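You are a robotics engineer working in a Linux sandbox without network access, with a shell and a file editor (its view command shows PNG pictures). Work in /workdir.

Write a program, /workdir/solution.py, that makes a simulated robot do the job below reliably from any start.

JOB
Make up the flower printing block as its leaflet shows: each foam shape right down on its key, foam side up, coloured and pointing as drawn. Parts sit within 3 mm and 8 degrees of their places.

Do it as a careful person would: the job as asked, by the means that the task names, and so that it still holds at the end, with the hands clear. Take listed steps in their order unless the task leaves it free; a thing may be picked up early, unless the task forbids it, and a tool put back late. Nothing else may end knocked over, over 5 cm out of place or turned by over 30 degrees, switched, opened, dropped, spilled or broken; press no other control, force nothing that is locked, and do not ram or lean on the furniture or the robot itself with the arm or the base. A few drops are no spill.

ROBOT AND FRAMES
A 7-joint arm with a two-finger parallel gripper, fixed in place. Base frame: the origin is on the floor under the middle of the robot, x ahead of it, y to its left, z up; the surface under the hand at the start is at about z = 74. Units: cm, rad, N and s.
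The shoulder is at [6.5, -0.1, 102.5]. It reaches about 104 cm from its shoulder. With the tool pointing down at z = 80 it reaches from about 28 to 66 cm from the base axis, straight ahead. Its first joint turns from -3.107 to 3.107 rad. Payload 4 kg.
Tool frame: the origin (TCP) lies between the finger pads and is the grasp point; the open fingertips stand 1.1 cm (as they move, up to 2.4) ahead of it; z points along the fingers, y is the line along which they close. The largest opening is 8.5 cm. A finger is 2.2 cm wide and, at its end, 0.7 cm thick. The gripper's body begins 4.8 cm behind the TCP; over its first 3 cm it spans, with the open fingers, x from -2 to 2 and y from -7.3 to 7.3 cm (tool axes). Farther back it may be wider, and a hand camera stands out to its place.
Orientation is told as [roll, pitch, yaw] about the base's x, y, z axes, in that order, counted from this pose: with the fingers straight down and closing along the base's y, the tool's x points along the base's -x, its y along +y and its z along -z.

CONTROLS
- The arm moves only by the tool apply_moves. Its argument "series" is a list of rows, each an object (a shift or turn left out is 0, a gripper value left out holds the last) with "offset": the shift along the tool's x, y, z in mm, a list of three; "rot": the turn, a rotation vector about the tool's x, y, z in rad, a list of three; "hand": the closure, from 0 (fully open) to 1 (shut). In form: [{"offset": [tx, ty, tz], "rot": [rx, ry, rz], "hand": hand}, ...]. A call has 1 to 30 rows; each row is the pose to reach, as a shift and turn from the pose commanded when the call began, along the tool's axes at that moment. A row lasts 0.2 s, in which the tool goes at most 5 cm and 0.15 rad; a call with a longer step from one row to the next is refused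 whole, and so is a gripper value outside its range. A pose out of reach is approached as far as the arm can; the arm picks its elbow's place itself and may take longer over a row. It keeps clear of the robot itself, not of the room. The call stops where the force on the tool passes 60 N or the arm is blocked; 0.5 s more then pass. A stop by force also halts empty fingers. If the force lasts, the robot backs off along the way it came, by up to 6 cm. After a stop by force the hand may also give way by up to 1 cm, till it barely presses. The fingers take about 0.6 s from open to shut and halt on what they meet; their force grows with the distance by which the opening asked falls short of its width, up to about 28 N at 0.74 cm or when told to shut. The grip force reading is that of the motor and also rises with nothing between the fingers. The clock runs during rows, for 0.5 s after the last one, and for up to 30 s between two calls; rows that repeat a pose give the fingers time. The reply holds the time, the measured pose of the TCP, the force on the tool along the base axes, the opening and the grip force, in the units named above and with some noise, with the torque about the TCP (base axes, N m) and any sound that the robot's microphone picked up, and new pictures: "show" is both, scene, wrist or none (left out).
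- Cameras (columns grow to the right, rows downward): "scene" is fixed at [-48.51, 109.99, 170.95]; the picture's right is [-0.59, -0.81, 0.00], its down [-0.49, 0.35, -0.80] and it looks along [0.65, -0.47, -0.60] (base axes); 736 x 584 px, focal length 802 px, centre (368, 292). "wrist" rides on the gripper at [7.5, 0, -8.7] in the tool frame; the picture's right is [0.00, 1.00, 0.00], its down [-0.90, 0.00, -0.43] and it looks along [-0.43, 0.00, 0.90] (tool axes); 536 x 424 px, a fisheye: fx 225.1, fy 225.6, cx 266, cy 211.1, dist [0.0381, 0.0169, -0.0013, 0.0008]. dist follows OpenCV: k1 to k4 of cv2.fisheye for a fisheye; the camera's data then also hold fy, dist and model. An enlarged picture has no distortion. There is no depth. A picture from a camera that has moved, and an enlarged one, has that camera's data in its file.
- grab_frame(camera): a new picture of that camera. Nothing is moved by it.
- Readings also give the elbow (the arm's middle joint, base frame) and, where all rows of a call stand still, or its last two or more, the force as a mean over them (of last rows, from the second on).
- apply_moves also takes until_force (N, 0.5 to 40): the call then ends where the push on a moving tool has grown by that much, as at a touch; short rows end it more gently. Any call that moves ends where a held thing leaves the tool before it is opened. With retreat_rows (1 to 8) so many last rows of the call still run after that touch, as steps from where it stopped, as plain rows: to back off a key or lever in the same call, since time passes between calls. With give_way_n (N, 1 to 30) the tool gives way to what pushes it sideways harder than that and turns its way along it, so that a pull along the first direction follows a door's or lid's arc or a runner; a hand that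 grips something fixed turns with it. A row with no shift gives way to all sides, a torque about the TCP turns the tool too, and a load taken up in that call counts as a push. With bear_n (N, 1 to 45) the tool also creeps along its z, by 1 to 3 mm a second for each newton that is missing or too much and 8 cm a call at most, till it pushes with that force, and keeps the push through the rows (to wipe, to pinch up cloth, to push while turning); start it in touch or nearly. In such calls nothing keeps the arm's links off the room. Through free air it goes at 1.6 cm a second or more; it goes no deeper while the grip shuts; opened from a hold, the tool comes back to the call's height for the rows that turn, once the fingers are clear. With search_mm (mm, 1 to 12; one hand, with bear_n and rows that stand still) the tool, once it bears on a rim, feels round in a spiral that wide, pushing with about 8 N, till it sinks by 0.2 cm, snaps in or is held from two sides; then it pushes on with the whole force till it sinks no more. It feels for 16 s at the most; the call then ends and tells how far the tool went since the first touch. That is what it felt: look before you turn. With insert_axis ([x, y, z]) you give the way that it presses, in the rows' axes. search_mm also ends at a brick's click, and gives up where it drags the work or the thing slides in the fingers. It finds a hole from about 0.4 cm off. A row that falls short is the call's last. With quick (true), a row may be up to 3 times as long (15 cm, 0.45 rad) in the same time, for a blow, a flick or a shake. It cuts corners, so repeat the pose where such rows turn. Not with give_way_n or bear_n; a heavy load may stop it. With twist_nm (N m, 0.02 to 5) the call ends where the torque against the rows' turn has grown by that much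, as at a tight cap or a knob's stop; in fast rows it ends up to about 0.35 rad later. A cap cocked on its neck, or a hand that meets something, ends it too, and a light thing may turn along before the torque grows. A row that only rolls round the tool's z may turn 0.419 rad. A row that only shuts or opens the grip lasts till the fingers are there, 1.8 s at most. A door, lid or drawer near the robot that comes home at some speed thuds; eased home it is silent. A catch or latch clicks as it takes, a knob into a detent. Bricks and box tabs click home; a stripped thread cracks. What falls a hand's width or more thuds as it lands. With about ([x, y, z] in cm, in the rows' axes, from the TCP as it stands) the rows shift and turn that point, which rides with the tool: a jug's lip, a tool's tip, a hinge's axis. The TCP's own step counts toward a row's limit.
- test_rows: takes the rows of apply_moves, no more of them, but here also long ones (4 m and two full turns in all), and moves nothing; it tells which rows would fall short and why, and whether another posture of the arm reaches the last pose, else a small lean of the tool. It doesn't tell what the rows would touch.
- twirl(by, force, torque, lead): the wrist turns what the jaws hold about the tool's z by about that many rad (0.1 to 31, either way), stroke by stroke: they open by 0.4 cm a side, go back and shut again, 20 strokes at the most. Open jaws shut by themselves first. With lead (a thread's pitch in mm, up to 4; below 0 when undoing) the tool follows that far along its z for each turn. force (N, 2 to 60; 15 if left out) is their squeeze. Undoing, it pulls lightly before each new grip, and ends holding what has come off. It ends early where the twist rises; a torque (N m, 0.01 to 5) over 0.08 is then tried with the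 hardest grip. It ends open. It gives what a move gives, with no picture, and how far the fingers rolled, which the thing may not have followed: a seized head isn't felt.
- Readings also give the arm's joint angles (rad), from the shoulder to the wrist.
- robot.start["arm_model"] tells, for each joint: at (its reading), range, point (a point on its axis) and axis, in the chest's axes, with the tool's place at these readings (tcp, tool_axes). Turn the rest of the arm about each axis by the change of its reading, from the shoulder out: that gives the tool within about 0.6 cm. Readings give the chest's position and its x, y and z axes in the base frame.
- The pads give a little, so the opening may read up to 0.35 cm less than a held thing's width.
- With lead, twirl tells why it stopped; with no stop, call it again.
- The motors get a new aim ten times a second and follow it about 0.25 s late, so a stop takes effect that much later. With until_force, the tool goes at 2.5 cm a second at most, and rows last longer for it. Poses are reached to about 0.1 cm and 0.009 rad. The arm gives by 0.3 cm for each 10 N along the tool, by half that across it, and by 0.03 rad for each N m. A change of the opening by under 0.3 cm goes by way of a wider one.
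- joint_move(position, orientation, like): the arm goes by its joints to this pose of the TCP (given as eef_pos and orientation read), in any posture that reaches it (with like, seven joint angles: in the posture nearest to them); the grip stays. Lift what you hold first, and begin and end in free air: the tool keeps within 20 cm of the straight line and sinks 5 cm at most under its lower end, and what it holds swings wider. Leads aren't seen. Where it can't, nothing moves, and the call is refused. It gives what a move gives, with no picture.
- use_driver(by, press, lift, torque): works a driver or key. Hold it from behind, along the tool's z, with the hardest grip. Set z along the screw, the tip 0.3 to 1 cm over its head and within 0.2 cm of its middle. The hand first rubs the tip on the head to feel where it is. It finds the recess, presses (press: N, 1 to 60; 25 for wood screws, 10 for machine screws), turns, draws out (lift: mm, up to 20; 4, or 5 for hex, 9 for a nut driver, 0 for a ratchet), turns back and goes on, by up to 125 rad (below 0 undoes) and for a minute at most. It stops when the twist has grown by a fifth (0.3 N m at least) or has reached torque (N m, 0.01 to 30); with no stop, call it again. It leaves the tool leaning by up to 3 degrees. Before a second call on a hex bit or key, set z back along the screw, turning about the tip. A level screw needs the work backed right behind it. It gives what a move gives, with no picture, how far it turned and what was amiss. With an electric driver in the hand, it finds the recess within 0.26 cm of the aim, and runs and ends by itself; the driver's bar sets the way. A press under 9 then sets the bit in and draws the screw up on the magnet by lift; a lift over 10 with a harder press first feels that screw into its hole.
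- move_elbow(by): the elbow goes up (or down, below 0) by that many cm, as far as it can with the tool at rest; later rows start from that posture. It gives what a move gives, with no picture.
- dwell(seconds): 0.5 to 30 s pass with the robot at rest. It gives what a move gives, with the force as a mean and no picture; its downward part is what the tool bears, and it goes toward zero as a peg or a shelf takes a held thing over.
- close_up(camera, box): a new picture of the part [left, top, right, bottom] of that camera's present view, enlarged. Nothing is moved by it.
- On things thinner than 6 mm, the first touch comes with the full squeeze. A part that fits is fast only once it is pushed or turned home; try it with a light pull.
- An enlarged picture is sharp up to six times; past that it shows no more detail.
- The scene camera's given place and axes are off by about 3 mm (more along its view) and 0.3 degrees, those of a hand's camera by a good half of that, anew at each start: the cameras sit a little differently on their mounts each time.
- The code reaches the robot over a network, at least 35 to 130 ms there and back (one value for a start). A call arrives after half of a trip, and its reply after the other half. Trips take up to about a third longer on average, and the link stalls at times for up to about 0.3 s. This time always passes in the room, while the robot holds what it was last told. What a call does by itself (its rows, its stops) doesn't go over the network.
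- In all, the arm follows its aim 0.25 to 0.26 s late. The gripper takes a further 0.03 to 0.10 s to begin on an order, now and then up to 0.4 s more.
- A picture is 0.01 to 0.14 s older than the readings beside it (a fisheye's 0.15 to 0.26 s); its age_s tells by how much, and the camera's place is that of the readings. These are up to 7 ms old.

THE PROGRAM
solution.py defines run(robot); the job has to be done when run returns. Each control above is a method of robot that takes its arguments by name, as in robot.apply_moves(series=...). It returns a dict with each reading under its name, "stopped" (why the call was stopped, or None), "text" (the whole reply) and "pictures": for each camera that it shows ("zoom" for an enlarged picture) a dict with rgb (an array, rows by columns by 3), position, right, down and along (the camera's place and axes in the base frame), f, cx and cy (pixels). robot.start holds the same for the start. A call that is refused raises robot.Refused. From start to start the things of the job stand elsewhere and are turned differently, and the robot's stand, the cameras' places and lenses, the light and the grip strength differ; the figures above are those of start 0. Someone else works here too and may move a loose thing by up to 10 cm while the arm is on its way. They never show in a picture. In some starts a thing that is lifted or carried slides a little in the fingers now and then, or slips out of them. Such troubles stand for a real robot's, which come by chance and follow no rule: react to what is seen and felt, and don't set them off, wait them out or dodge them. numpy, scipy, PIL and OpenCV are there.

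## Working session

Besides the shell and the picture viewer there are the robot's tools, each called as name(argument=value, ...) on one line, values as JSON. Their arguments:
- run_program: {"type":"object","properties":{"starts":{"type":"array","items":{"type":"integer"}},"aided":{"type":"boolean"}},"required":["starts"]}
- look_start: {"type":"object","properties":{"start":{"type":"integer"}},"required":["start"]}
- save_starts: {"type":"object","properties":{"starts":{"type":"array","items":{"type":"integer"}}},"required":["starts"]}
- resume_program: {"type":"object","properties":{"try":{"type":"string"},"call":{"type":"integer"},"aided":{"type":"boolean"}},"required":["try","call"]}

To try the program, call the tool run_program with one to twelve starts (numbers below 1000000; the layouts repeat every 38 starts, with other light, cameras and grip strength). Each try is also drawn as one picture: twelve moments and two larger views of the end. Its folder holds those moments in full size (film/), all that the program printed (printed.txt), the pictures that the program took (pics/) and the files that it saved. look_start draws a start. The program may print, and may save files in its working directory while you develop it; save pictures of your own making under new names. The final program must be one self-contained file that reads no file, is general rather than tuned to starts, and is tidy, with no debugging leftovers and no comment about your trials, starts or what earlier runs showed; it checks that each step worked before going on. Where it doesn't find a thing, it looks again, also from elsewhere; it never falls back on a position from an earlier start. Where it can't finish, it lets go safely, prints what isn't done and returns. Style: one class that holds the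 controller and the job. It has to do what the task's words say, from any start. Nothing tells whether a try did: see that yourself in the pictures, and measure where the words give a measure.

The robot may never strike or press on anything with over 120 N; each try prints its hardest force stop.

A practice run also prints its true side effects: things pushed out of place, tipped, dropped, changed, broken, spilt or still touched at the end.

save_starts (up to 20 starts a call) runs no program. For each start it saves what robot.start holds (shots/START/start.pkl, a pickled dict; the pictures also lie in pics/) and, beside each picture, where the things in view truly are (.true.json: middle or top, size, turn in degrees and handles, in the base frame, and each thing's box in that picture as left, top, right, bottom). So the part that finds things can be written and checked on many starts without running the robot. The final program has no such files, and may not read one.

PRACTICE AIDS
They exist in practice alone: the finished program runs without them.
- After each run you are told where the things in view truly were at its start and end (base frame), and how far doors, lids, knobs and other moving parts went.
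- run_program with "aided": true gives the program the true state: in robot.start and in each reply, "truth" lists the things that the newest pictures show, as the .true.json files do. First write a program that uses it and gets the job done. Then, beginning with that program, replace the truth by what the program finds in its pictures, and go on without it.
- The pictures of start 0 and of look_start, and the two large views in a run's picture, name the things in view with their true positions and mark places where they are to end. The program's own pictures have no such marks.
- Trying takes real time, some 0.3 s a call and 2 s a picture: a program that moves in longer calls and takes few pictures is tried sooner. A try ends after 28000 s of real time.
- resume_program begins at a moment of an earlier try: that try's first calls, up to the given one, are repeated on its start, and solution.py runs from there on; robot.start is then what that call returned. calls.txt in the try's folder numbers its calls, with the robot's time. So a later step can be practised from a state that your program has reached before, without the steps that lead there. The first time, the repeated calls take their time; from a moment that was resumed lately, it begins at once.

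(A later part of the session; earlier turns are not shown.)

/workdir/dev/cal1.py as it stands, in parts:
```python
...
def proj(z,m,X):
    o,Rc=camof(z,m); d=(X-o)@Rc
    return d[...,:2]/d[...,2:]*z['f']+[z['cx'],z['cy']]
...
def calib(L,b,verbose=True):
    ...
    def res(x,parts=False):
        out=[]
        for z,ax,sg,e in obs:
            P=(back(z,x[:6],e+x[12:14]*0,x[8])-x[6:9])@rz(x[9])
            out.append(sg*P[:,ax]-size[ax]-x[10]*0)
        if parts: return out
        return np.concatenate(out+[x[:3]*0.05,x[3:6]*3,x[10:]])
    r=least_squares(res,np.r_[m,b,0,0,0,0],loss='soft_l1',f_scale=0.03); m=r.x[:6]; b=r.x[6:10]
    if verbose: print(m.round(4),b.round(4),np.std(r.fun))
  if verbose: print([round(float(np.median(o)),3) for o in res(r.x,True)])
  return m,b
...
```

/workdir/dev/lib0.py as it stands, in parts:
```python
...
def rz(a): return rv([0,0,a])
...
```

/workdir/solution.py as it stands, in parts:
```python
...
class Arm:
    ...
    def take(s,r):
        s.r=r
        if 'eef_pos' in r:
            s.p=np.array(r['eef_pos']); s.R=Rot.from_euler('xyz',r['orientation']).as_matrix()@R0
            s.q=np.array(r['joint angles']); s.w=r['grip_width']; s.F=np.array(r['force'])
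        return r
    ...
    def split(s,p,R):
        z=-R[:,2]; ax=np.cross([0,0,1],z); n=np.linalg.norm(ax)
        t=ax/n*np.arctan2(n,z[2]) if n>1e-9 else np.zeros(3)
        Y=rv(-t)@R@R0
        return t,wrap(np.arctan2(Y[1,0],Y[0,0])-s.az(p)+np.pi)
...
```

View /tmp/a.png

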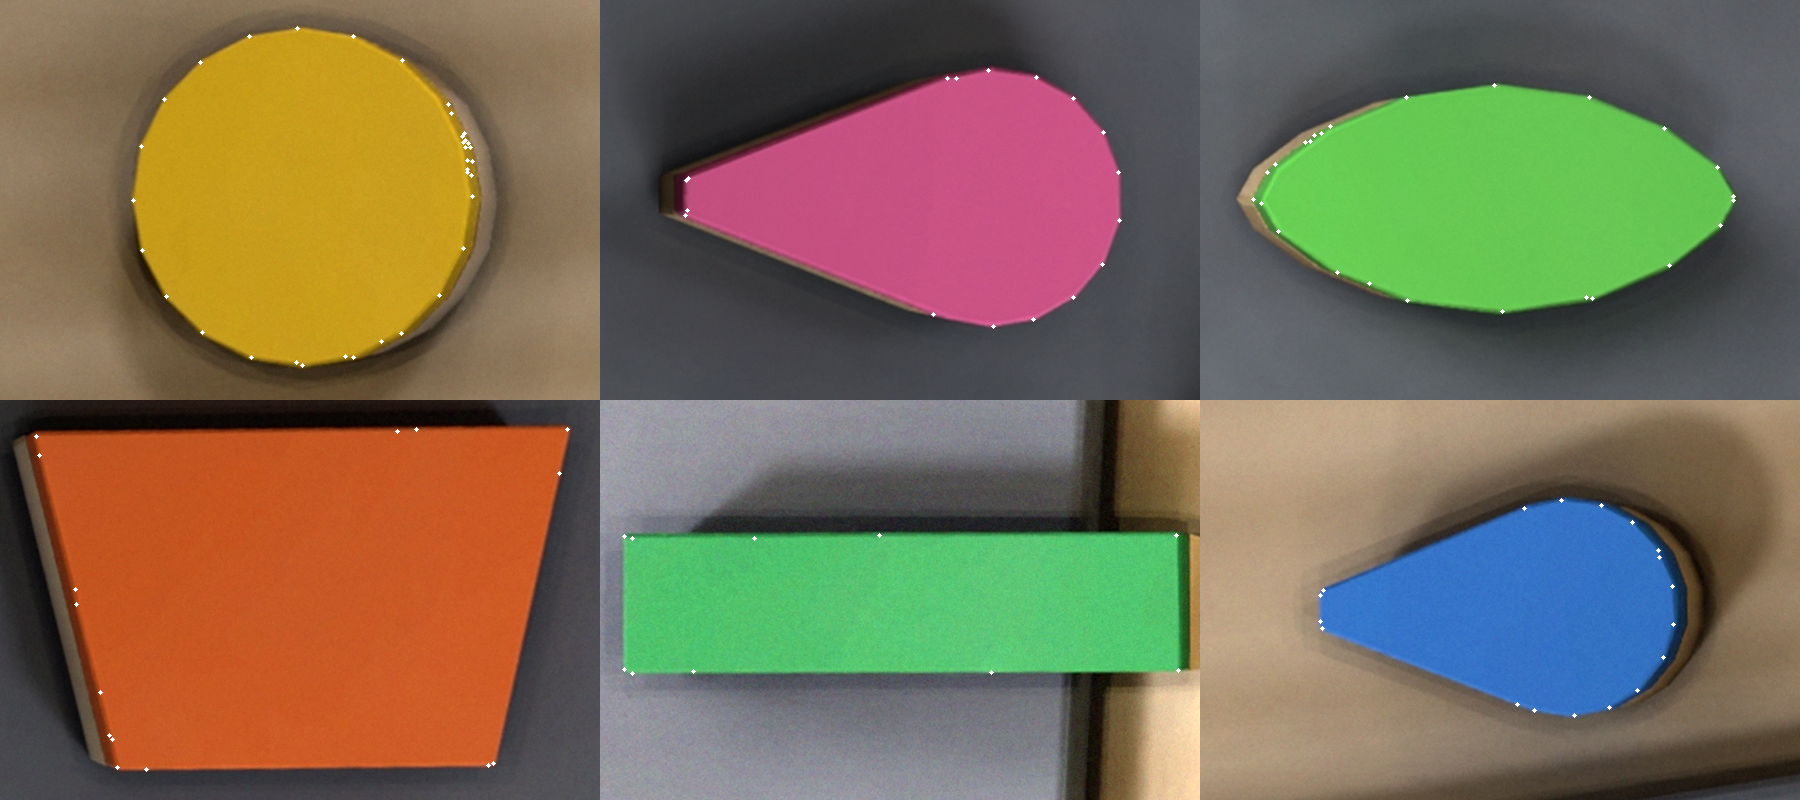

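```bash
cd /workdir; sed -i 's/-x\[10\]\*0)/+x[10])/; s/x\[3:6\]\*3,x\[10:\]\])/x[3:6]*3,x[10:11]*.01,x[11:]])/; s/print(m.round(4),b.round(4),np.std(r.fun))/print(m.round(4),b.round(4),r.x[10].round(3),np.std(r.fun))/' dev/cal1.py
cat > dev/geo2.py <<'E'
import sys; sys.path.insert(0,'dev')
from cal1 import *
L5=pickle.load(open('runs/005_start7/log.pkl','rb'))
L=pickle.load(open('runs/007_start7/log.pkl','rb'))
calib(L5,np.array([47.5,2,76.5,-np.pi/2]))
m,b=calib(L[:7]+L5,np.array([47.5,2,76.5,-np.pi/2]))
cells=[]
def line(im,z,P,col):
    u=proj(z,m,P); cv2.polylines(im,[np.round((u*2+.5)*16).astype(np.int32)],True,col,1,cv2.LINE_AA,4)
for k in (7,8,9):
    z=L[k]; im=cv2.resize(np.clip(z['rgb'][...,::-1]*2.2,0,255).astype(np.uint8),None,fx=2,fy=2,interpolation=cv2.INTER_CUBIC)
    for h,a,c,col in ((0,.6,.25,(0,255,0)),(.4,.6,.25,(255,255,0)),(.6,.4,.05,(0,0,255))):
        P=np.array([[a,c,h],[a,-c,h],[-a,-c,h],[-a,c,h]])+[0,4.8,0]
        line(im,z,P@rz(b[3]).T+b[:3],col)
    cells.append(im[370:820,270:720])
for k in (17,21,25):
    z=L[k]; im=cv2.resize(np.clip(z['rgb'][...,::-1]*1.7,0,255).astype(np.uint8),None,fx=1,fy=1,interpolation=cv2.INTER_CUBIC)
    cells.append(np.ascontiguousarray(im[30:480,230:680]))
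cv2.imwrite('/tmp/a.png',np.vstack([np.hstack(cells[:3]),np.hstack(cells[3:])]))
E
python3 dev/geo2.py
```

```text
[ 0.1982 -0.1489 -0.1352 -0.0003  0.0017 -0.0067] [47.4632  2.0135 76.3538 -1.57  ] 0.026 0.022459900873016535
[ 1.996e-01 -1.433e-01 -1.288e-01 -1.000e-04  1.800e-03 -7.200e-03] [47.4636  2.0131 76.3513 -1.5696] 0.027 0.022290953792490693
[ 1.990e-01 -1.431e-01 -1.282e-01 -1.000e-04  1.800e-03 -7.200e-03] [47.4637  2.0131 76.3509 -1.5695] 0.027 0.022376675062802737
[ 1.990e-01 -1.431e-01 -1.282e-01 -1.000e-04  1.800e-03 -7.200e-03] [47.4637  2.0131 76.3509 -1.5695] 0.027 0.02237695579421794
[0.002, 0.006, 0.027, -0.01, 0.003, 0.006, 0.006, -0.008, -0.016, 0.013, -0.016, 0.018, -0.022, 0.011, -0.038, 0.025, 0.041, -0.02, 0.004, -0.015, 0.002, -0.03, 0.021, 0.007, 0.001, 0.069, 0.008, -0.001, -0.019, 0.008, -0.034]
[ 2.026e-01 -1.254e-01 -1.537e-01  2.000e-04  2.000e-03 -7.700e-03] [47.4709  2.0145 76.3382 -1.5692] 0.016 0.021426228287939914
[ 2.030e-01 -1.316e-01 -1.536e-01  1.000e-04  1.900e-03 -7.600e-03] [47.4709  2.0148 76.3382 -1.5694] 0.016 0.021046099452942474
[ 2.030e-01 -1.316e-01 -1.537e-01  1.000e-04  1.900e-03 -7.600e-03] [47.4709  2.0148 76.3382 -1.5694] 0.016 0.02104592948660414
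[ 2.030e-01 -1.316e-01 -1.537e-01  1.000e-04  1.900e-03 -7.600e-03] [47.4709  2.0148 76.3382 -1.5694] 0.016 0.02104592272947801
[-0.003, -0.002, 0.016, 0.003, 0.007, -0.005, -0.004, -0.003, 0.011, -0.041, -0.029, 0.016, -0.029, 0.004, 0.02, -0.008, 0.011, -0.014, -0.0, 0.011, -0.007, 0.005, 0.009, -0.019, -0.002, 0.008, 0.022, 0.0, 0.0, 0.003, 0.006, -0.004, -0.014, 0.015, -0.013, 0.026, -0.017, 0.002, -0.041, 0.033, 0.042, -0.025, -0.005, -0.001, 0.001, -0.039, 0.033, 0.011, -0.011, 0.078, 0.006, 0.004, -0.006, 0.014, -0.029]
```

View /tmp/a.png

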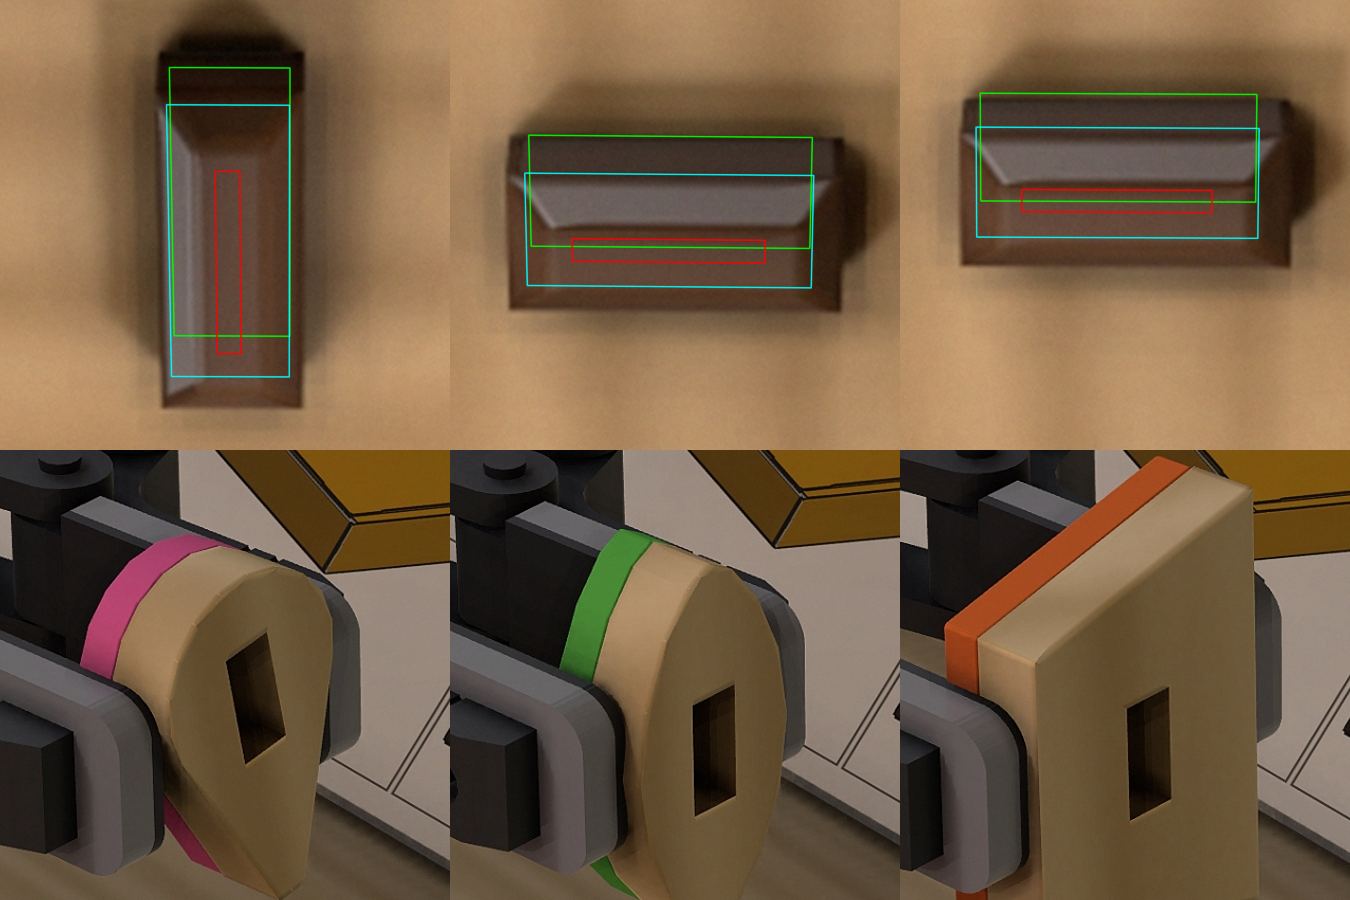

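```bash
cd /workdir
cat > dev/col.py <<'E'
import pickle,json,numpy as np,cv2
import matplotlib; matplotlib.use('Agg'); import matplotlib.pyplot as plt
E
python3 dev/col.py 2>&1 | tail -1
cat > dev/col.py <<'E'
import pickle,json,numpy as np,cv2
from collections import defaultdict
def proj(c,X):
    d=(np.array(X)-c['position'])@np.array([c['right'],c['down'],c['along']]).T
    if 'dist' in c:
        r=np.hypot(d[...,0],d[...,1]);th=np.arctan2(r,d[...,2]);k=c['dist'];td=th*(1+k[0]*th**2+k[1]*th**4+k[2]*th**6+k[3]*th**8)
        return d[...,:2]*(td/r)[...,None]*[c['f'],c['fy']]+[c['cx'],c['cy']]
    return d[...,:2]/d[...,2:]*c['f']+[c['cx'],c['cy']]
D=defaultdict(list); cells=[]; B={}
for i in range(28):
    d=pickle.load(open(f'shots/{i}/start.pkl','rb'))
    L=json.load(open(f'shots/{i}/pics/000_scene.true.json'))['things']
    pot=[t for t in L if t['name']=='pot shape'][0]
    blk=[t for t in L if t['name']=='printing block']
    for cam in ('scene','wrist'):
        c=d[cam] if cam in d else d['pictures'][cam]
        def get(X):
            u=np.round(proj(c,X)).astype(int)
            if 2<u[0]<c['rgb'].shape[1]-2 and 2<u[1]<c['rgb'].shape[0]-2: return np.median(c['rgb'][u[1]-1:u[1]+2,u[0]-1:u[0]+2].reshape(-1,3),0)
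        for t in json.load(open(f'shots/{i}/pics/000_{cam}.true.json'))['things']:
            if 'box' not in t: continue
            X=np.array(t['centre'])
            if t['name']=='printing block':
                a=np.radians(t['yaw']);R=np.array([[np.cos(a),-np.sin(a),0],[np.sin(a),np.cos(a),0],[0,0,1]])
                for nm,P in (('block',[6,-1,.5]),('block',[-6,-1,.5]),('board',[-16,0,-1.1]),('board',[16,4,-1.1]),('table',[-15,24,-2]),('table',[10,24,-2])):
                    v=get(X+R@P)
                    if v is not None: D[nm].append(v)
            elif t.get('tilt',0)<30 and t['name']!='work board':
                v=get(X+[0,0,.6])
                if v is not None: D[t['name']].append(v)
    if blk:
        t=blk[0];a=np.radians(t['yaw']);R=np.array([[np.cos(a),-np.sin(a),0],[np.sin(a),np.cos(a),0],[0,0,1]])
        print(i,(R.T@(np.array(pot['centre'])-t['centre'])).round(1),end=' ')
    else: print(i,'no block; pot',pot['centre'],end=' ')
print()
for k,v in D.items():
    v=np.array(v,np.float32); h=cv2.cvtColor(v[None]/255,cv2.COLOR_RGB2HSV)[0]
    H=(h[:,0]+10)%360-10
    print(f'{k:16s}',len(v),'H',np.percentile(H,[0,5,50,95,100]).round(),'S',np.percentile(h[:,1],[0,5,50,95,100]).round(2),'V',np.percentile(h[:,2]*255,[0,5,50,95,100]).round())
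E
python3 dev/col.py
python3 - <<'E'
import cv2,numpy as np,pickle,json
# leaflet crops: find the densest purple+pink+brown drawing area by eye-size crop
cells=[]
for i in range(28):
    im=cv2.imread(f'/workdir/shots/{i}/pics/000_scene.png')
    d=pickle.load(open(f'/workdir/shots/{i}/start.pkl','rb')); c=d['scene'] if 'scene' in d else d['pictures']['scene']
    L=json.load(open(f'/workdir/shots/{i}/pics/000_scene.true.json'))['things']
    blk=[t for t in L if t['name']=='printing block']
    if not blk: continue
    t=blk[0];a=np.radians(t['yaw']);R=np.array([[np.cos(a),-np.sin(a),0],[np.sin(a),np.cos(a),0],[0,0,1]])
    X,Y=np.meshgrid(np.linspace(-33,-4,300),np.linspace(17,0,180))
    P=np.stack([X,39.5+Y*0.5,Y*.87-1.5],-1)@R.T+t['centre']
    q=(P-c['position'])@np.array([c['right'],c['down'],c['along']]).T
    u=(q[...,:2]/q[...,2:]*c['f']+[c['cx'],c['cy']]).astype(np.float32)
    r=cv2.remap(im,u[...,0],u[...,1],cv2.INTER_CUBIC).astype(float); r=np.clip(r*230/np.percentile(r,90),0,255).astype(np.uint8)
    cv2.putText(r,str(i),(3,14),0,.5,(0,0,255),1); cells.append(r)
while len(cells)%5: cells.append(0*r)
cv2.imwrite('/tmp/a.png',np.vstack([np.hstack(cells[i:i+5]) for i in range(0,len(cells),5)]))
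E
```

```text
ModuleNotFoundError: No module named 'matplotlib'
0 [13.6 -6.4 -0.5] 1 no block; pot [44.0, 0.2, 75.5] 2 [19.1 -2.3 -0.5] 3 [13.8  1.8 -0.5] 4 no block; pot [39.0, 14.1, 75.5] 5 [16.  -4.  -0.5] 6 no block; pot [57.2, 26.4, 75.5] 7 [19.1  2.  -0.5] 8 no block; pot [38.4, 29.5, 75.5] 9 no block; pot [43.5, -9.0, 75.5] 10 [16.  -4.  -0.5] 11 [16.  -4.  -0.5] 12 no block; pot [45.0, 23.2, 75.5] 13 [13.9 -0.6 -0.5] 14 [12.7 -3.2 -0.5] 15 no block; pot [40.9, 26.8, 75.5] 16 [16.  -4.  -0.5] 17 no block; pot [42.7, -20.9, 75.5] 18 [14.1 -3.  -0.5] 19 [13.4 -0.6 -0.5] 20 [16.  -4.  -0.5] 21 [20.2 -6.  -0.5] 22 [13.8 -1.6 -0.5] 23 [16.  -4.  -0.5] 24 [19.1 -3.7 -0.5] 25 no block; pot [38.7, 28.0, 75.5] 26 [16.  -4.  -0.5] 27 [16.  -4.  -0.5] 
flower centre    51 H [ 0. 41. 47. 49. 49.] S [0.   0.65 0.79 0.84 0.86] V [  0.  81. 146. 183. 192.]
pink petal       152 H [-10. 195. 336. 342. 348.] S [0.   0.4  0.59 0.62 0.67] V [  0.  74. 136. 172. 197.]
purple petal     153 H [  0. 250. 266. 278. 345.] S [0.   0.21 0.54 0.58 1.  ] V [  0.  53.  96. 138. 161.]
flower stem      44 H [  0.  35. 133. 142. 240.] S [0.02 0.12 0.48 0.54 0.57] V [21. 39. 61. 75. 80.]
leaf shape       106 H [ 34.  97. 108. 114. 117.] S [0.19 0.47 0.58 0.63 0.67] V [ 27.  61. 102. 137. 165.]
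pot shape        56 H [16. 17. 18. 19. 20.] S [0.26 0.73 0.78 0.81 0.82] V [ 57.  86. 116. 152. 165.]
raindrop shape   83 H [  0.  29. 215. 217. 219.] S [0.   0.27 0.68 0.72 0.82] V [  0.  54. 110. 168. 176.]
orange t-shirt   18 H [  2.  14.  19. 248. 253.] S [0.32 0.34 0.61 0.7  0.78] V [ 14.  17. 102. 155. 160.]
block            76 H [27. 28. 31. 34. 35.] S [0.34 0.37 0.45 0.52 0.54] V [ 71.  79. 109. 140. 168.]
board            76 H [  0.   0. 220. 261. 300.] S [0.   0.02 0.07 0.19 0.7 ] V [ 33.  39.  57.  78. 103.]
table            76 H [  0.  23.  34.  64. 342.] S [0.04 0.11 0.3  0.4  0.53] V [  8.  27.  96. 129. 155.]
yellow t-shirt   26 H [ 12.  27.  42. 189. 192.] S [0.05 0.06 0.4  0.65 0.66] V [ 25.  49. 108. 150. 154.]
box leaflet      2 H [28. 28. 29. 30. 30.] S [0.12 0.12 0.15 0.18 0.18] V [ 22.  27.  74. 121. 126.]
```

View /tmp/a.png

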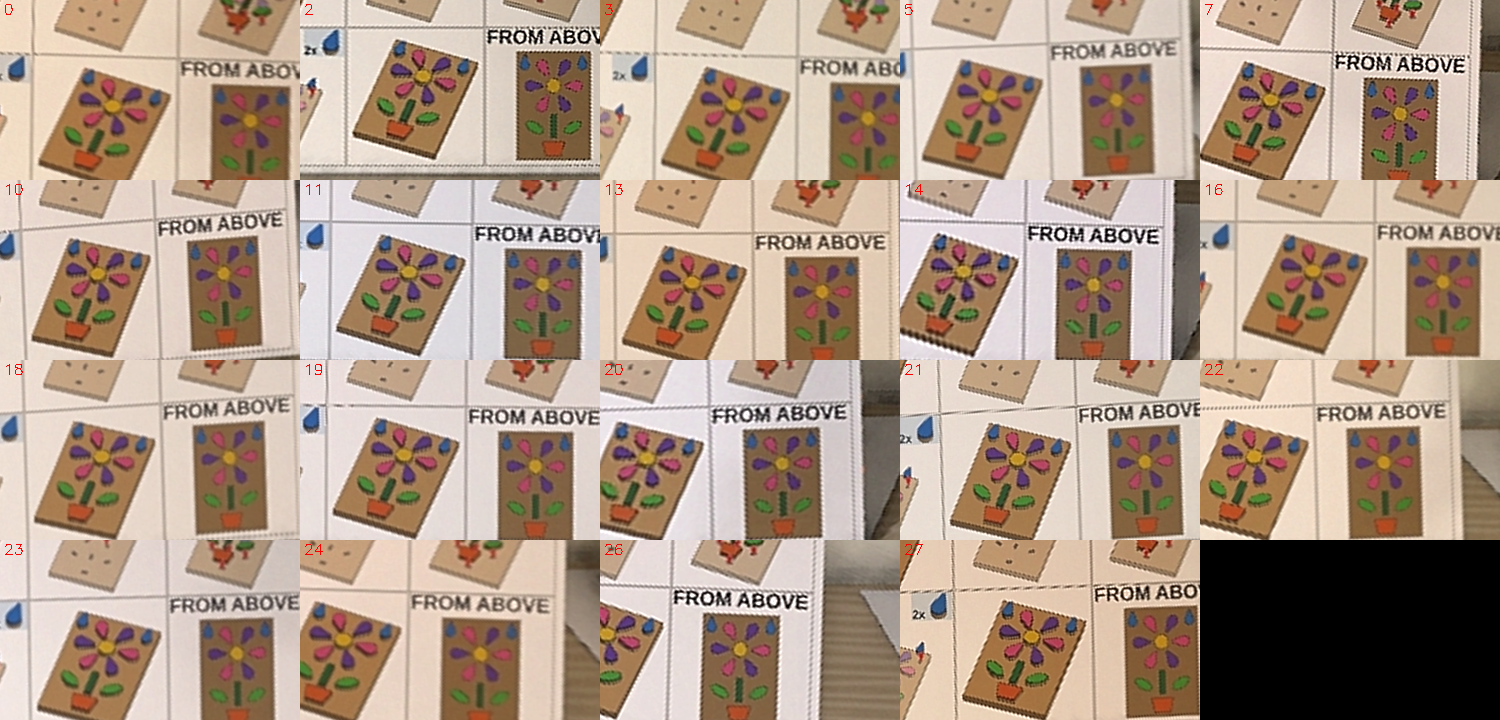

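```bash
cd /workdir
cat > dev/masks.py <<'E'
import pickle,numpy as np,cv2,sys
C={'flower centre':(47,9,.6),'pink petal':(336,16,.4),'purple':(266,22,.35),'flower stem':(136,24,.3),'leaf shape':(106,22,.38),'pot shape':(17,8,.62),'raindrop shape':(215,14,.45)}
L=pickle.load(open('runs/007_start7/log.pkl','rb')); cells=[]
for k in (10,15,16,20,24,27,28,32):
    z=L[k]; nm=z['tag'].replace(' held','')
    h,dh,s=C[nm]
    hsv=cv2.cvtColor(cv2.GaussianBlur(z['rgb'].astype(np.float32)/255,(0,0),1.0),cv2.COLOR_RGB2HSV)
    M=((abs((hsv[...,0]-h+180)%360-180)<dh)&(hsv[...,1]>s)&(hsv[...,2]>.03)).astype(np.uint8)
    im=(255*(z['rgb'][...,::-1]/255.)**.55).astype(np.uint8).copy()
    cv2.drawContours(im,cv2.findContours(M,1,1)[0],-1,(255,255,255),1)
    cells.append(im[20:480,60:470])
cv2.imwrite('/tmp/a.png',np.vstack([np.hstack(cells[:4]),np.hstack(cells[4:])]))
E
python3 dev/masks.py
```

```text
(no output)
```

View /tmp/a.png

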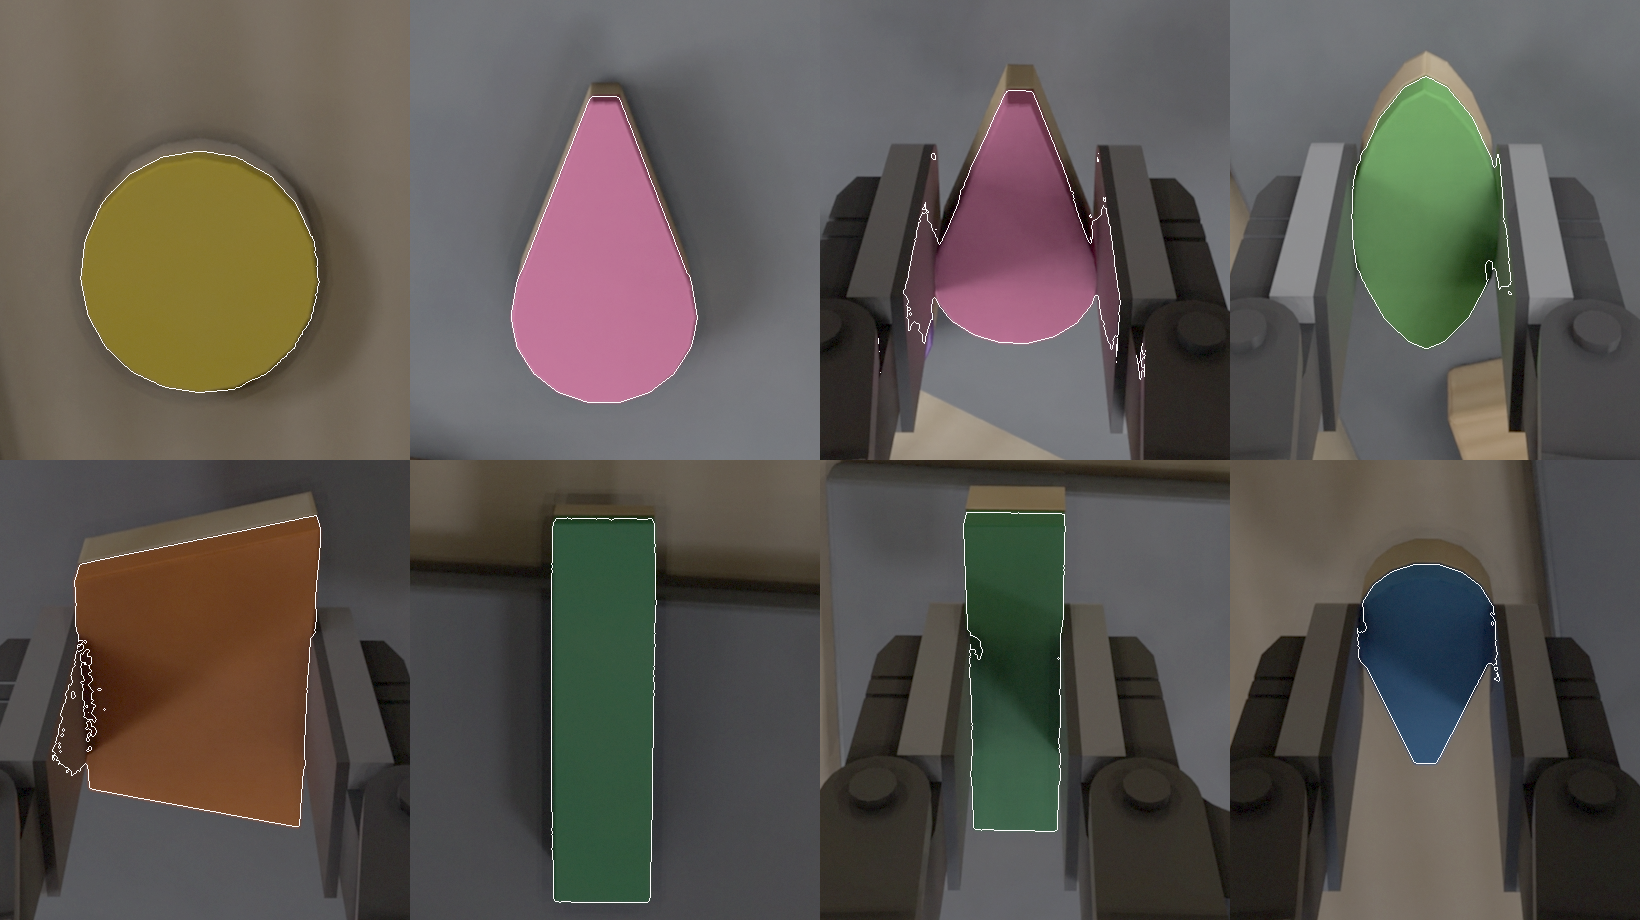

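```bash
cd /workdir; cat > core.py <<'E'
"""Makes up the flower printing block as its leaflet shows. Units: cm, rad, N."""
from types import SimpleNamespace

import cv2
import numpy as np
from numpy.linalg import inv, norm
from scipy.ndimage import map_coordinates
from scipy.optimize import least_squares
from scipy.spatial.transform import Rotation

UP = np.array([0.0, 0.0, 1.0])
TOOL_DOWN = np.diag([-1.0, 1.0, -1.0])

# The robot.
FULL_OPENING = 8.55
TIP_AHEAD = ([0.0, 1.0, 1.7, 2.6, 3.4, 4.3, 5.1, 6.8, 8.6],      # opening
             [2.40, 2.42, 2.42, 2.39, 2.32, 2.22, 2.09, 1.67, 1.09])  # fingertips ahead of the TCP
SQUEEZE = 0.6
SPIN_LIMIT = 2.8
TOUCH_N = 4.0

# The kit, in the block's frame: x to the right and y up the picture, z = 0 on the block's face.
BLOCK_HALF = np.array([9.0, 13.0])
BLOCK_RIM_Z = -0.15
BOARD_HALF = np.array([30.0, 16.0])
BOARD_Z = -1.6
TABLE_Z = -2.5
STOP_Z = -0.9
KEY_HALF = np.array([0.7, 0.3])
KEY_HEIGHT = 0.6
TABLE_HEIGHT = 74.0
MAP_HALF = np.array([70.0, 60.0])
MAP_CELL = 0.1
CARRY_Z = 6.0

# A shape's frame: the origin in its middle, x along its length, z out of the foam.
HALF_THICK = 0.65
FOAM_FROM = 0.2

# The leaflet, step by step: the shape, its key's place, and the shape's heading in degrees.
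LEAFLET = [
    [("centre", 0.0, 4.8, 0),
     ("purple petal", 2.7, 9.477, 60), ("purple petal", -5.4, 4.8, 180),
     ("purple petal", 2.7, 0.123, 300), ("pink petal", 5.4, 4.8, 0),
     ("pink petal", -2.7, 9.477, 120), ("pink petal", -2.7, 0.123, 240)],
    [("pot", 0.0, -10.3, 0), ("leaf", 4.6, -5.2, 30), ("leaf", -4.6, -5.2, 150),
     ("stem", 0.0, -4.8, 90)],
    [("raindrop", -7.0, 9.9, 270), ("raindrop", 7.0, 9.9, 270)],
]


def turn(vector):
    return Rotation.from_rotvec(vector).as_matrix()


def turn_of(rotation):
    return Rotation.from_matrix(rotation).as_rotvec()


def turn_onto(a, b):
    """The shortest rotation that takes direction a to direction b."""
    axis = np.cross(a, b)
    return turn(axis / max(norm(axis), 1e-12) * np.arctan2(norm(axis), np.dot(a, b)))


def pose(rotation, position):
    matrix = np.eye(4)
    matrix[:3, :3], matrix[:3, 3] = rotation, position
    return matrix


def level_pose(position, yaw=0.0):
    return pose(turn(yaw * UP), position)


def shifted(matrix, shift):
    return pose(matrix[:3, :3], matrix[:3, 3] + shift)


def transform(matrix, points):
    return np.asarray(points, float) @ matrix[:3, :3].T + matrix[:3, 3]


def unit(vector):
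    return np.asarray(vector, float) / max(norm(vector), 1e-12)


def wrap(angle):
    return (angle + np.pi) % (2 * np.pi) - np.pi


def yaw_of(matrix):
    return np.arctan2(matrix[1, 0] - matrix[0, 1], matrix[0, 0] + matrix[1, 1])


def tilt_of(matrix):
    return np.arccos(np.clip(matrix[2, 2], -1, 1))


def at_height(outline, z):
    return np.c_[outline, np.full(len(outline), z)]


def rectangle(half):
    return np.array([[1, 1], [-1, 1], [-1, -1], [1, -1]]) * np.asarray(half, float)


def arc(degrees, radius):
    angles = np.radians(degrees)
    return radius * np.c_[np.cos(angles), np.sin(angles)]


def teardrop(length, radius):
    round_end = arc(np.arange(-110, 111, 20), radius) + [length / 2 - radius, 0]
    return np.vstack([round_end, [[-length / 2, 0.19], [-length / 2, -0.19]]])


def lens(length, width):
    x, y = arc(np.arange(0, 360, 22.5), 1.0).T
    return np.c_[x * length / 2, np.sign(y) * np.abs(y) ** 1.35 * width / 2]


def foam_shape(outline, pocket_x, symmetry, hue, hue_range, saturation):
    """A shape of the kit. Its outline runs anticlockwise; `symmetry` turns of it look alike."""
    sides = np.roll(outline, -1, axis=0) - outline
    lengths = norm(sides, axis=1)
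    return SimpleNamespace(
        outline=outline, lengths=lengths, normals=sides[:, ::-1] * [1, -1] / lengths[:, None],
        corners=np.vstack([at_height(outline, -HALF_THICK), at_height(outline, HALF_THICK)]),
        area=cv2.contourArea(outline.astype(np.float32)), pocket=np.array([pocket_x, 0, 0]),
        symmetry=symmetry, hue=hue, hue_range=hue_range, saturation=saturation)


SHAPES = {
    "centre": foam_shape(arc(np.arange(0, 360, 18), 1.7), 0.0, 20, 47, 9, 0.6),
    "purple petal": foam_shape(teardrop(4.4, 1.3), 0.6, 1, 266, 24, 0.35),
    "pink petal": foam_shape(teardrop(4.4, 1.3), 0.6, 1, 336, 18, 0.4),
    "pot": foam_shape(np.array([[2.7, 1.7], [-2.7, 1.7], [-1.9, -1.7], [1.9, -1.7]]),
                      0.0, 1, 17, 8, 0.62),
    "leaf": foam_shape(lens(4.8, 2.3), 0.0, 2, 104, 22, 0.38),
    "stem": foam_shape(rectangle([2.8, 0.7]), 0.0, 2, 138, 24, 0.3),
    "raindrop": foam_shape(teardrop(3.6, 2.2 / 2), 0.5, 1, 215, 14, 0.45),
}


class FlowerBlockJob:
    """Arm control, picture reading and the job. A step that fails raises RuntimeError."""

    def __init__(self, robot):
        self.robot = robot
        self.read(robot.start)
        model = robot.start["arm_model"]
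        joints = np.array(model["point"])
        self.shoulder = np.array(robot.start["chest position"]) + [*joints[0, :2], joints[1, 2]]
        self.upper_arm = norm(joints[3] - joints[1])
        self.forearm = norm(joints[5] - joints[3])
        self.hand_length = norm(model["tcp"] - joints[5])
        self.cameras = robot.start["pictures"]
        self.mounts = [inv(self.tool) @ self.camera_pose(self.cameras["wrist"])]
        self.mount_error = np.eye(4)
        self.block = None
        self.fixed_map = None
        self.sightings = []
        self.places = [
            SimpleNamespace(kind=kind, key=level_pose([x, y, 0], np.radians(heading)), done=False)
            for step in LEAFLET for kind, x, y, heading in step]

    # ------------------------------------------------------------------ the arm

    def read(self, reply):
        rotation = Rotation.from_euler("xyz", reply["orientation"]).as_matrix() @ TOOL_DOWN
        self.tool = pose(rotation, reply["eef_pos"])
        self.joints = np.array(reply["joint angles"])
        self.opening = reply["grip_width"]
        self.force = np.array(reply["force"])
        return reply["stopped"]

    def to_polar(self, tool):
        """A pose as radius, azimuth, height, spin (about the last joint's angle) and lean."""
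        x, y, z = tool[:3, 3] - self.shoulder
        azimuth = np.arctan2(y, x)
        lean = turn_onto(UP, -tool[:3, 2])
        spin = wrap(yaw_of(lean.T @ tool[:3, :3] @ TOOL_DOWN) - azimuth + np.pi)
        return np.r_[np.hypot(x, y), azimuth, z, spin, turn_of(lean)]

    def from_polar(self, polar):
        radius, azimuth, z, spin = polar[:4]
        position = self.shoulder + [radius * np.cos(azimuth), radius * np.sin(azimuth), z]
        return pose(turn(polar[4:]) @ turn((spin + azimuth - np.pi) * UP) @ TOOL_DOWN, position)

    def spin(self):
        return self.joints[6] + wrap(self.to_polar(self.tool)[3] - self.joints[6])

    def in_reach(self, tool):
        """Whether the elbow and the wrist can take this pose with some travel to spare."""
        to_wrist = tool[:3, 3] - self.hand_length * tool[:3, 2] - self.shoulder
        span = norm(to_wrist)
        if not 25.5 < span < self.upper_arm + self.forearm - 1.6:
            return False
        along = to_wrist / span
        ahead = (span ** 2 + self.upper_arm ** 2 - self.forearm ** 2) / (2 * span)
        elbow = ahead * along + np.sqrt(self.upper_arm ** 2 - ahead ** 2) * unit(UP - along[2] * along)
        bend = np.arccos(np.clip(unit(to_wrist - elbow) @ tool[:3, 2], -1, 1))
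        return bend < 1.95 and abs(self.to_polar(tool)[3]) < SPIN_LIMIT

    def route(self, goals, step=4.5):
        """Poses, one a row, through the goals; the wrist never turns past its joint's end."""
        here = self.to_polar(self.tool)
        here[3] = self.spin()
        poses = []
        for goal in goals:
            there = self.to_polar(goal)
            if abs(wrap(there[3] - here[3])) < 0.1:
                there[3] = here[3] + wrap(there[3] - here[3])
            way = there - here
            length = norm([way[0], way[1] * max(here[0], there[0]), way[2]])
            angle = abs(way[1] + way[3]) + norm(way[4:])
            count = int(max(length / step, angle / 0.13)) + 1
            poses += [self.from_polar(here + way * (i + 1) / count) for i in range(count)]
            here = there
        return poses

    def rows(self, poses, opening=None):
        hand = {} if opening is None else {"hand": float(np.clip(1 - opening / FULL_OPENING, 0, 1))}
        steps = [inv(self.tool) @ each for each in poses]
        return [{"offset": (10 * step[:3, 3]).tolist(), "rot": turn_of(step[:3, :3]).tolist(), **hand}
                for step in steps]

    def can_go(self, *goals):
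        poses = self.route(goals)
        poses = poses[::-(len(poses) // 30 + 1)][::-1]
        try:
            return "fall short" not in self.robot.test_rows(series=self.rows(poses))["text"]
        except self.robot.Refused:
            return False

    def move(self, *goals, opening=None, step=4.5):
        """Go through the goals in free air and come to rest on the last."""
        poses = self.route(goals, step)
        poses.append(poses[-1])
        while poses:
            stopped = self.read(self.robot.apply_moves(series=self.rows(poses[:20], opening)))
            if stopped:
                raise RuntimeError(stopped)
            poses = poses[20:]
        if norm(self.tool[:3, 3] - goals[-1][:3, 3]) > 1.0:
            raise RuntimeError("the arm fell short of its goal")

    def feel(self, *goals, force=TOUCH_N, step=0.2):
        """Go slowly through the goals until the hand meets something; tell whether it did."""
        poses = self.route(goals, step)
        while poses:
            stopped = self.read(self.robot.apply_moves(series=self.rows(poses[:30]), until_force=force))
            if stopped and "left the tool" in stopped:
                raise RuntimeError(stopped)
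            if stopped:
                return True
            poses = poses[30:]
        return False

    def set_opening(self, opening):
        self.read(self.robot.apply_moves(series=self.rows([self.tool], opening)))

    def raised(self, tool):
        """This pose, lifted so that the hand and its load pass over everything on the block."""
        height = self.block[2, 3] + CARRY_Z + 2.0 * tilt_of(-tool)
        return shifted(tool, max(0.0, height - tool[2, 3]) * UP)

    def way_to(self, goal):
        return [self.raised(self.tool), self.raised(goal), goal]

    def travel(self, goal, opening=None):
        self.move(*self.way_to(goal), opening=opening)

    @staticmethod
    def tip(opening):
        return np.interp(opening, *TIP_AHEAD)

    def hand_points(self, opening):
        """Points on the outside of the fingers, the gripper and its camera, in the tool frame."""
        tip, inner = self.tip(opening), opening / 2
        side = [(x, inner + y, tip - back) for x in np.linspace(-1.1, 1.1, 7)
                for y in (0.0, 0.38, 0.76) for back in (0.0, 0.6)]
        side += [(x, inner + y, tip - back) for x in (-0.7, 0.0, 0.7)
                 for y, back in ((1.1, 0.8), (1.45, 1.3), (1.6, 2.5))]
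        side += [(x, inner + y, tip - back) for x in (-1.4, 1.4) for y, back in ((1.9, 3.8), (0, 3.8))]
        side += [(x, y, z) for x in (-2.0, 2.0) for y, z in ((inner + 3.0, -4.8), (6.8, -7.8))]
        side += [(x, 2.5, z) for x in (5.5, 10.0) for z in (-6.5, -11.0)]
        side += [(x, y, z) for x, y in ((-4.7, 0), (-3.4, 3.4), (0, 4.7), (9.0, 4.7)) for z in (-14, -30)]
        side = np.array(side)
        return np.vstack([side, side * [1, -1, 1]])

    # ------------------------------------------------------------------ pictures

    @staticmethod
    def camera_pose(picture):
        axes = np.array([picture["right"], picture["down"], picture["along"]]).T
        return pose(Rotation.from_matrix(axes).as_matrix(), picture["position"])

    def mount(self):
        """The hand camera's given pose in the tool frame."""
        mounts = np.array(self.mounts)
        return pose(Rotation.from_matrix(mounts[:, :3, :3]).mean().as_matrix(), mounts[:, :3, 3].mean(0))

    def as_view(self, picture, camera):
        view = SimpleNamespace(
            rgb=picture["rgb"], f=picture["f"], centre=np.array([picture["cx"], picture["cy"]]),
            given=self.camera_pose(picture), hidden=np.zeros(picture["rgb"].shape[:2], np.uint8))
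        view.hsv = cv2.cvtColor(cv2.GaussianBlur(view.rgb.astype(np.float32) / 255, (0, 0), 1.0),
                                cv2.COLOR_RGB2HSV)
        view.pose = view.given
        if camera == "wrist":
            self.mounts.append(inv(self.tool) @ view.given)
            view.pose = view.given @ self.mount_error
            view.tool = view.given @ inv(self.mount())
            self.hide_fingers(view)
        return view

    def hide_fingers(self, view):
        """Mark where the fingers show: they cover things, and their pads mirror the foam's colour."""
        tip, inner = self.tip(self.opening), self.opening / 2 - 0.1
        for side in (1, -1):
            box = [(x, side * y, z) for x in (-1.25, 1.25) for y in (inner, inner + 1.8)
                   for z in (tip + 0.1, tip - 7.0)]
            corners = np.clip(self.project(view, transform(view.tool, box)), -5000, 5000)
            cv2.fillConvexPoly(view.hidden, cv2.convexHull(corners.astype(np.int32)), 1)

    def zoom(self, point, radius, camera="wrist"):
        """An enlarged picture of a ball of this radius round the point."""
        lens_data = self.cameras[camera]
        place = self.tool @ self.mount() if camera == "wrist" else self.camera_pose(lens_data)
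        ray = transform(inv(place), point)
        angle = np.arctan2(norm(ray[:2]), ray[2])
        if "dist" in lens_data:
            spread = angle * np.polyval([*lens_data["dist"][::-1], 1.0], angle ** 2)
        else:
            spread = np.tan(angle)
        middle = lens_data["f"] * spread * unit(ray[:2]) + [lens_data["cx"], lens_data["cy"]]
        half = lens_data["f"] * np.arctan(radius / norm(ray)) * 1.05
        size = lens_data["rgb"].shape[1::-1]
        low, high = np.clip(middle - half, 0, size), np.clip(middle + half, 0, size)
        if min(high - low) < 16:
            raise RuntimeError("the place is out of the camera's view")
        reply = self.robot.close_up(camera=camera, box=np.r_[low, high].astype(int).tolist())
        return self.as_view(reply["pictures"]["zoom"], camera)

    @staticmethod
    def project(view, points):
        seen = (np.asarray(points) - view.pose[:3, 3]) @ view.pose[:3, :3]
        return seen[..., :2] / np.maximum(seen[..., 2:], 0.5) * view.f + view.centre

    @staticmethod
    def rays(view, pixels):
        return at_height((np.atleast_2d(pixels) - view.centre) / view.f, 1.0) @ view.pose[:3, :3].T

    def on_plane(self, view, pixels, z):
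        rays = self.rays(view, pixels)
        return view.pose[:3, 3] + rays * (z - view.pose[2, 3]) / np.minimum(rays[:, 2:], -1e-3)

    def look(self, point, radius, height, aside=(0, 0, 0), spin=None, slant=0.1, opening=None):
        """Bring the hand camera over the point, or as near as the arm gets, and take a picture.

        `slant` is how far towards the fingers the camera sees the point."""
        mount = self.mount()
        now = self.spin() if spin is None else spin
        radial = unit((point - self.shoulder) * [1, 1, 0])
        options = []
        for out in (0, -4, 4, -8, 8, -13, 13, -19, -26):
            eye = point + aside + height * UP + (out * radial)
            for each in np.clip(now + np.array([0, -0.5, 0.5, -1, 1, -1.6, 1.6, -2.4, 2.4]), -2.6, 2.6):
                upright = turn((each + np.arctan2(radial[1], radial[0]) - np.pi) * UP) @ TOOL_DOWN
                place = eye + np.tan(slant) * height * upright[:, 0]
                sight = upright @ [-np.sin(slant), 0, np.cos(slant)]
                rotation = turn_onto(sight, unit(point - place)) @ upright
                tool = pose(rotation, place - rotation @ mount[:3, 3])
                if self.in_reach(tool) and tool[2, 3] > self.block[2, 3] + CARRY_Z - 1:
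                    options.append((0.2 * abs(out) + 0.6 * abs(each - now), len(options), tool))
        if not options:
            raise RuntimeError("the camera can't be brought to that place")
        self.travel(min(options)[2], opening)
        return self.zoom(point, radius)

    # ------------------------------------------------------------------ the block

    def match_block(self, view):
        """The block's rough pose and its score: a wooden rectangle across a grey board."""
        cell, reach = 0.5, 110.0
        line = np.arange(-reach, reach, cell)
        grid = np.stack(np.meshgrid(line, line), -1).reshape(-1, 2)
        red, _, blue = cv2.split(cv2.GaussianBlur(view.rgb.astype(np.float32), (0, 0), 1.0))
        woodiness = np.clip(((red - blue) / (red + blue + 4) - 0.1) / 0.08, -1, 1) * (1 - view.hidden)
        face = TABLE_HEIGHT - TABLE_Z
        layers = []
        for z in (face, face + BOARD_Z):
            pixels = self.project(view, at_height(grid, z)).reshape(len(line), -1, 2).astype(np.float32)
            layers.append(cv2.remap(woodiness, np.clip(pixels, -9, 9999), None, cv2.INTER_LINEAR))
        u, v = np.meshgrid(*[np.arange(-38, 38.1, cell)] * 2)
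        best = (-np.inf, None)
        for yaw in np.radians(np.arange(0, 180, 2.5)):
            x, y = abs(u * np.cos(yaw) + v * np.sin(yaw)), abs(v * np.cos(yaw) - u * np.sin(yaw))
            on_block = (x < BLOCK_HALF[0]) & (y < BLOCK_HALF[1])
            on_board = (x < BOARD_HALF[0]) & (y < BOARD_HALF[1])
            grey = on_board & ((x > BLOCK_HALF[0] + 1) | (y > BLOCK_HALF[1] + 1))
            table = ~on_board & (x < BOARD_HALF[0]) & (y < BOARD_HALF[1] + 4)
            score = (cv2.filter2D(layers[0], -1, 0.4 * on_block / on_block.sum())
                     + cv2.filter2D(layers[1], -1, 0.15 * table / table.sum() - 0.45 * grey / grey.sum()))
            if score.max() > best[0]:
                best = (score.max(), level_pose([*grid[score.argmax()], face], yaw))
        return best

    def rim_points(self, view, search):
        """Pixels on the block's rim, within `search` cm of where it is expected, side by side."""
        red = cv2.GaussianBlur(view.rgb[..., 0].astype(np.float32), (0, 0), 0.8)
        eye = transform(inv(self.block), view.pose[:3, 3])
        found = []
        for axis, sign in ((0, 1), (0, -1), (1, 1), (1, -1)):
            if sign * eye[axis] > BLOCK_HALF[axis]:
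                continue
            rim = np.full((40, 3), BLOCK_RIM_Z)
            rim[:, axis] = sign * BLOCK_HALF[axis]
            rim[:, 1 - axis] = np.linspace(-0.95, 0.95, 40) * BLOCK_HALF[1 - axis]
            outward = np.arange(-search, search, 0.02)
            across = rim[:, None] + outward[:, None] * sign * np.eye(3)[axis]
            pixels = self.project(view, transform(self.block, across))
            profile = map_coordinates(red, pixels.T[::-1], order=3, cval=np.nan).T
            covered = map_coordinates(view.hidden, pixels.T[::-1], order=0).any(0)
            fall = profile[:, :-4] - profile[:, 4:]
            good = ~covered & (np.nan_to_num(fall.max(1) / (profile.max(1) + 1)) > 0.08)
            if good.sum() >= 8:
                found.append((axis, sign, pixels[good, fall[good].argmax(1) + 2]))
        return found

    def fit_block(self, views, with_camera):
        """Fit the block's pose, and if asked the hand camera's mounting, to the block's rim.

        Returns the block's pose and whether the rim was seen to agree with it."""
        before = self.block

        def apply(values):
            self.block = before @ level_pose(values[:3], values[3])
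            if with_camera:
                self.mount_error = pose(turn(values[7:]), values[4:7])
                for view in views:
                    view.pose = view.given @ self.mount_error

        def misfit(values):
            apply(values)
            z = self.block[2, 3] + BLOCK_RIM_Z
            return np.concatenate([
                sign * transform(inv(self.block), self.on_plane(view, pixels, z))[:, axis] - BLOCK_HALF[axis]
                for view, axis, sign, pixels in rims] + [values * weights])

        weights = np.array([0, 0, 0.02, 0, 0.1, 0.1, 0.1, 5, 5, 5] if with_camera else [0, 0, 100, 0])
        values, agrees = np.zeros(len(weights)), False
        for search in (1.2, 0.5, 0.25):
            rims = [(view, *side) for view in views for side in self.rim_points(view, search)]
            if len({side[1:3] for side in rims}) < 3:
                agrees = False
                break
            result = least_squares(misfit, values, loss="cauchy", f_scale=search / 6)
            values, agrees = result.x, np.mean(abs(result.fun) < 0.1) > 0.8
            apply(values)
        fitted, self.block = self.block, before
        return fitted, agrees

    def layout_score(self, view, block):
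        """How many keys, or the shapes on them, show where this pose of the block has them."""
        count = 0
        for place in self.places:
            key = block @ place.key
            if place.done:
                pixel = self.project(view, transform(key, [0, 0, 2 * HALF_THICK]))
                count += map_coordinates(self.foam_mask(view, place.kind), pixel[::-1, None], order=0)[0]
            else:
                spots = transform(key, np.vstack([[0, 0, 0.4], at_height(rectangle([1.3, 1.1]), 0)]))
                light = map_coordinates(view.hsv[..., 2], self.project(view, spots).T[::-1], order=1)
                count += light[0] < 0.8 * np.median(light[1:])
        return count

    def look_at_block(self, **how):
        return self.look(self.block[:3, 3], 16.5, 31.0, **how)

    def find_block(self):
        """Find the block from afar, then from above, and tell its top from its bottom."""
        for azimuth in (None, 0.0, 0.8, -0.8, 1.5):
            if azimuth is None:
                view = self.as_view(self.robot.grab_frame(camera="scene")["pictures"]["scene"], "scene")
            else:
                self.move(self.from_polar(np.r_[42, azimuth, 8, np.clip(self.spin(), -2.6, 2.6), 0, 0, 0]))
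                view = self.zoom(self.tool[:3, 3] * [1, 1, 0] + TABLE_HEIGHT * UP, 45)
            score, guess = self.match_block(view)
            if score < 0.45:
                continue
            self.block = guess
            self.block = self.match_block(self.look(guess[:3, 3], 30, 36))[1]
            view = self.look_at_block()
            self.block, agrees = self.fit_block([view], with_camera=False)
            headings = [self.block, self.block @ level_pose([0, 0, 0], np.pi)]
            scores = [self.layout_score(view, each) for each in headings]
            if agrees and max(scores) >= 9:
                self.block = headings[int(np.argmax(scores))]
                return
        raise RuntimeError("the printing block was not found")

    def calibrate(self):
        """Learn how the hand camera truly sits, from views of the block with the hand turned and leaning."""
        first = np.copysign(2.3, self.spin())
        for _ in range(2):
            views = [self.look(self.block[:3, 3], 16.5, height, spin=spin, slant=slant,
                               aside=transform(self.block, aside) - self.block[:3, 3])
                     for spin, slant, height, aside in (
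                         (first, 0.2, 27, (0, 0, 0)), (first, 0.1, 24, (0, -9, 0)),
                         (first / 2, 0.1, 24, (6, 5, 0)), (0, 0.15, 33, (0, 0, 0)),
                         (0, 0.1, 24, (-6, -7, 0)), (-first / 2, 0.2, 26, (0, 0, 0)),
                         (-first / 2, 0.1, 24, (0, 9, 0)), (-first * 0.8, 0.1, 24, (5, -6, 0)))]
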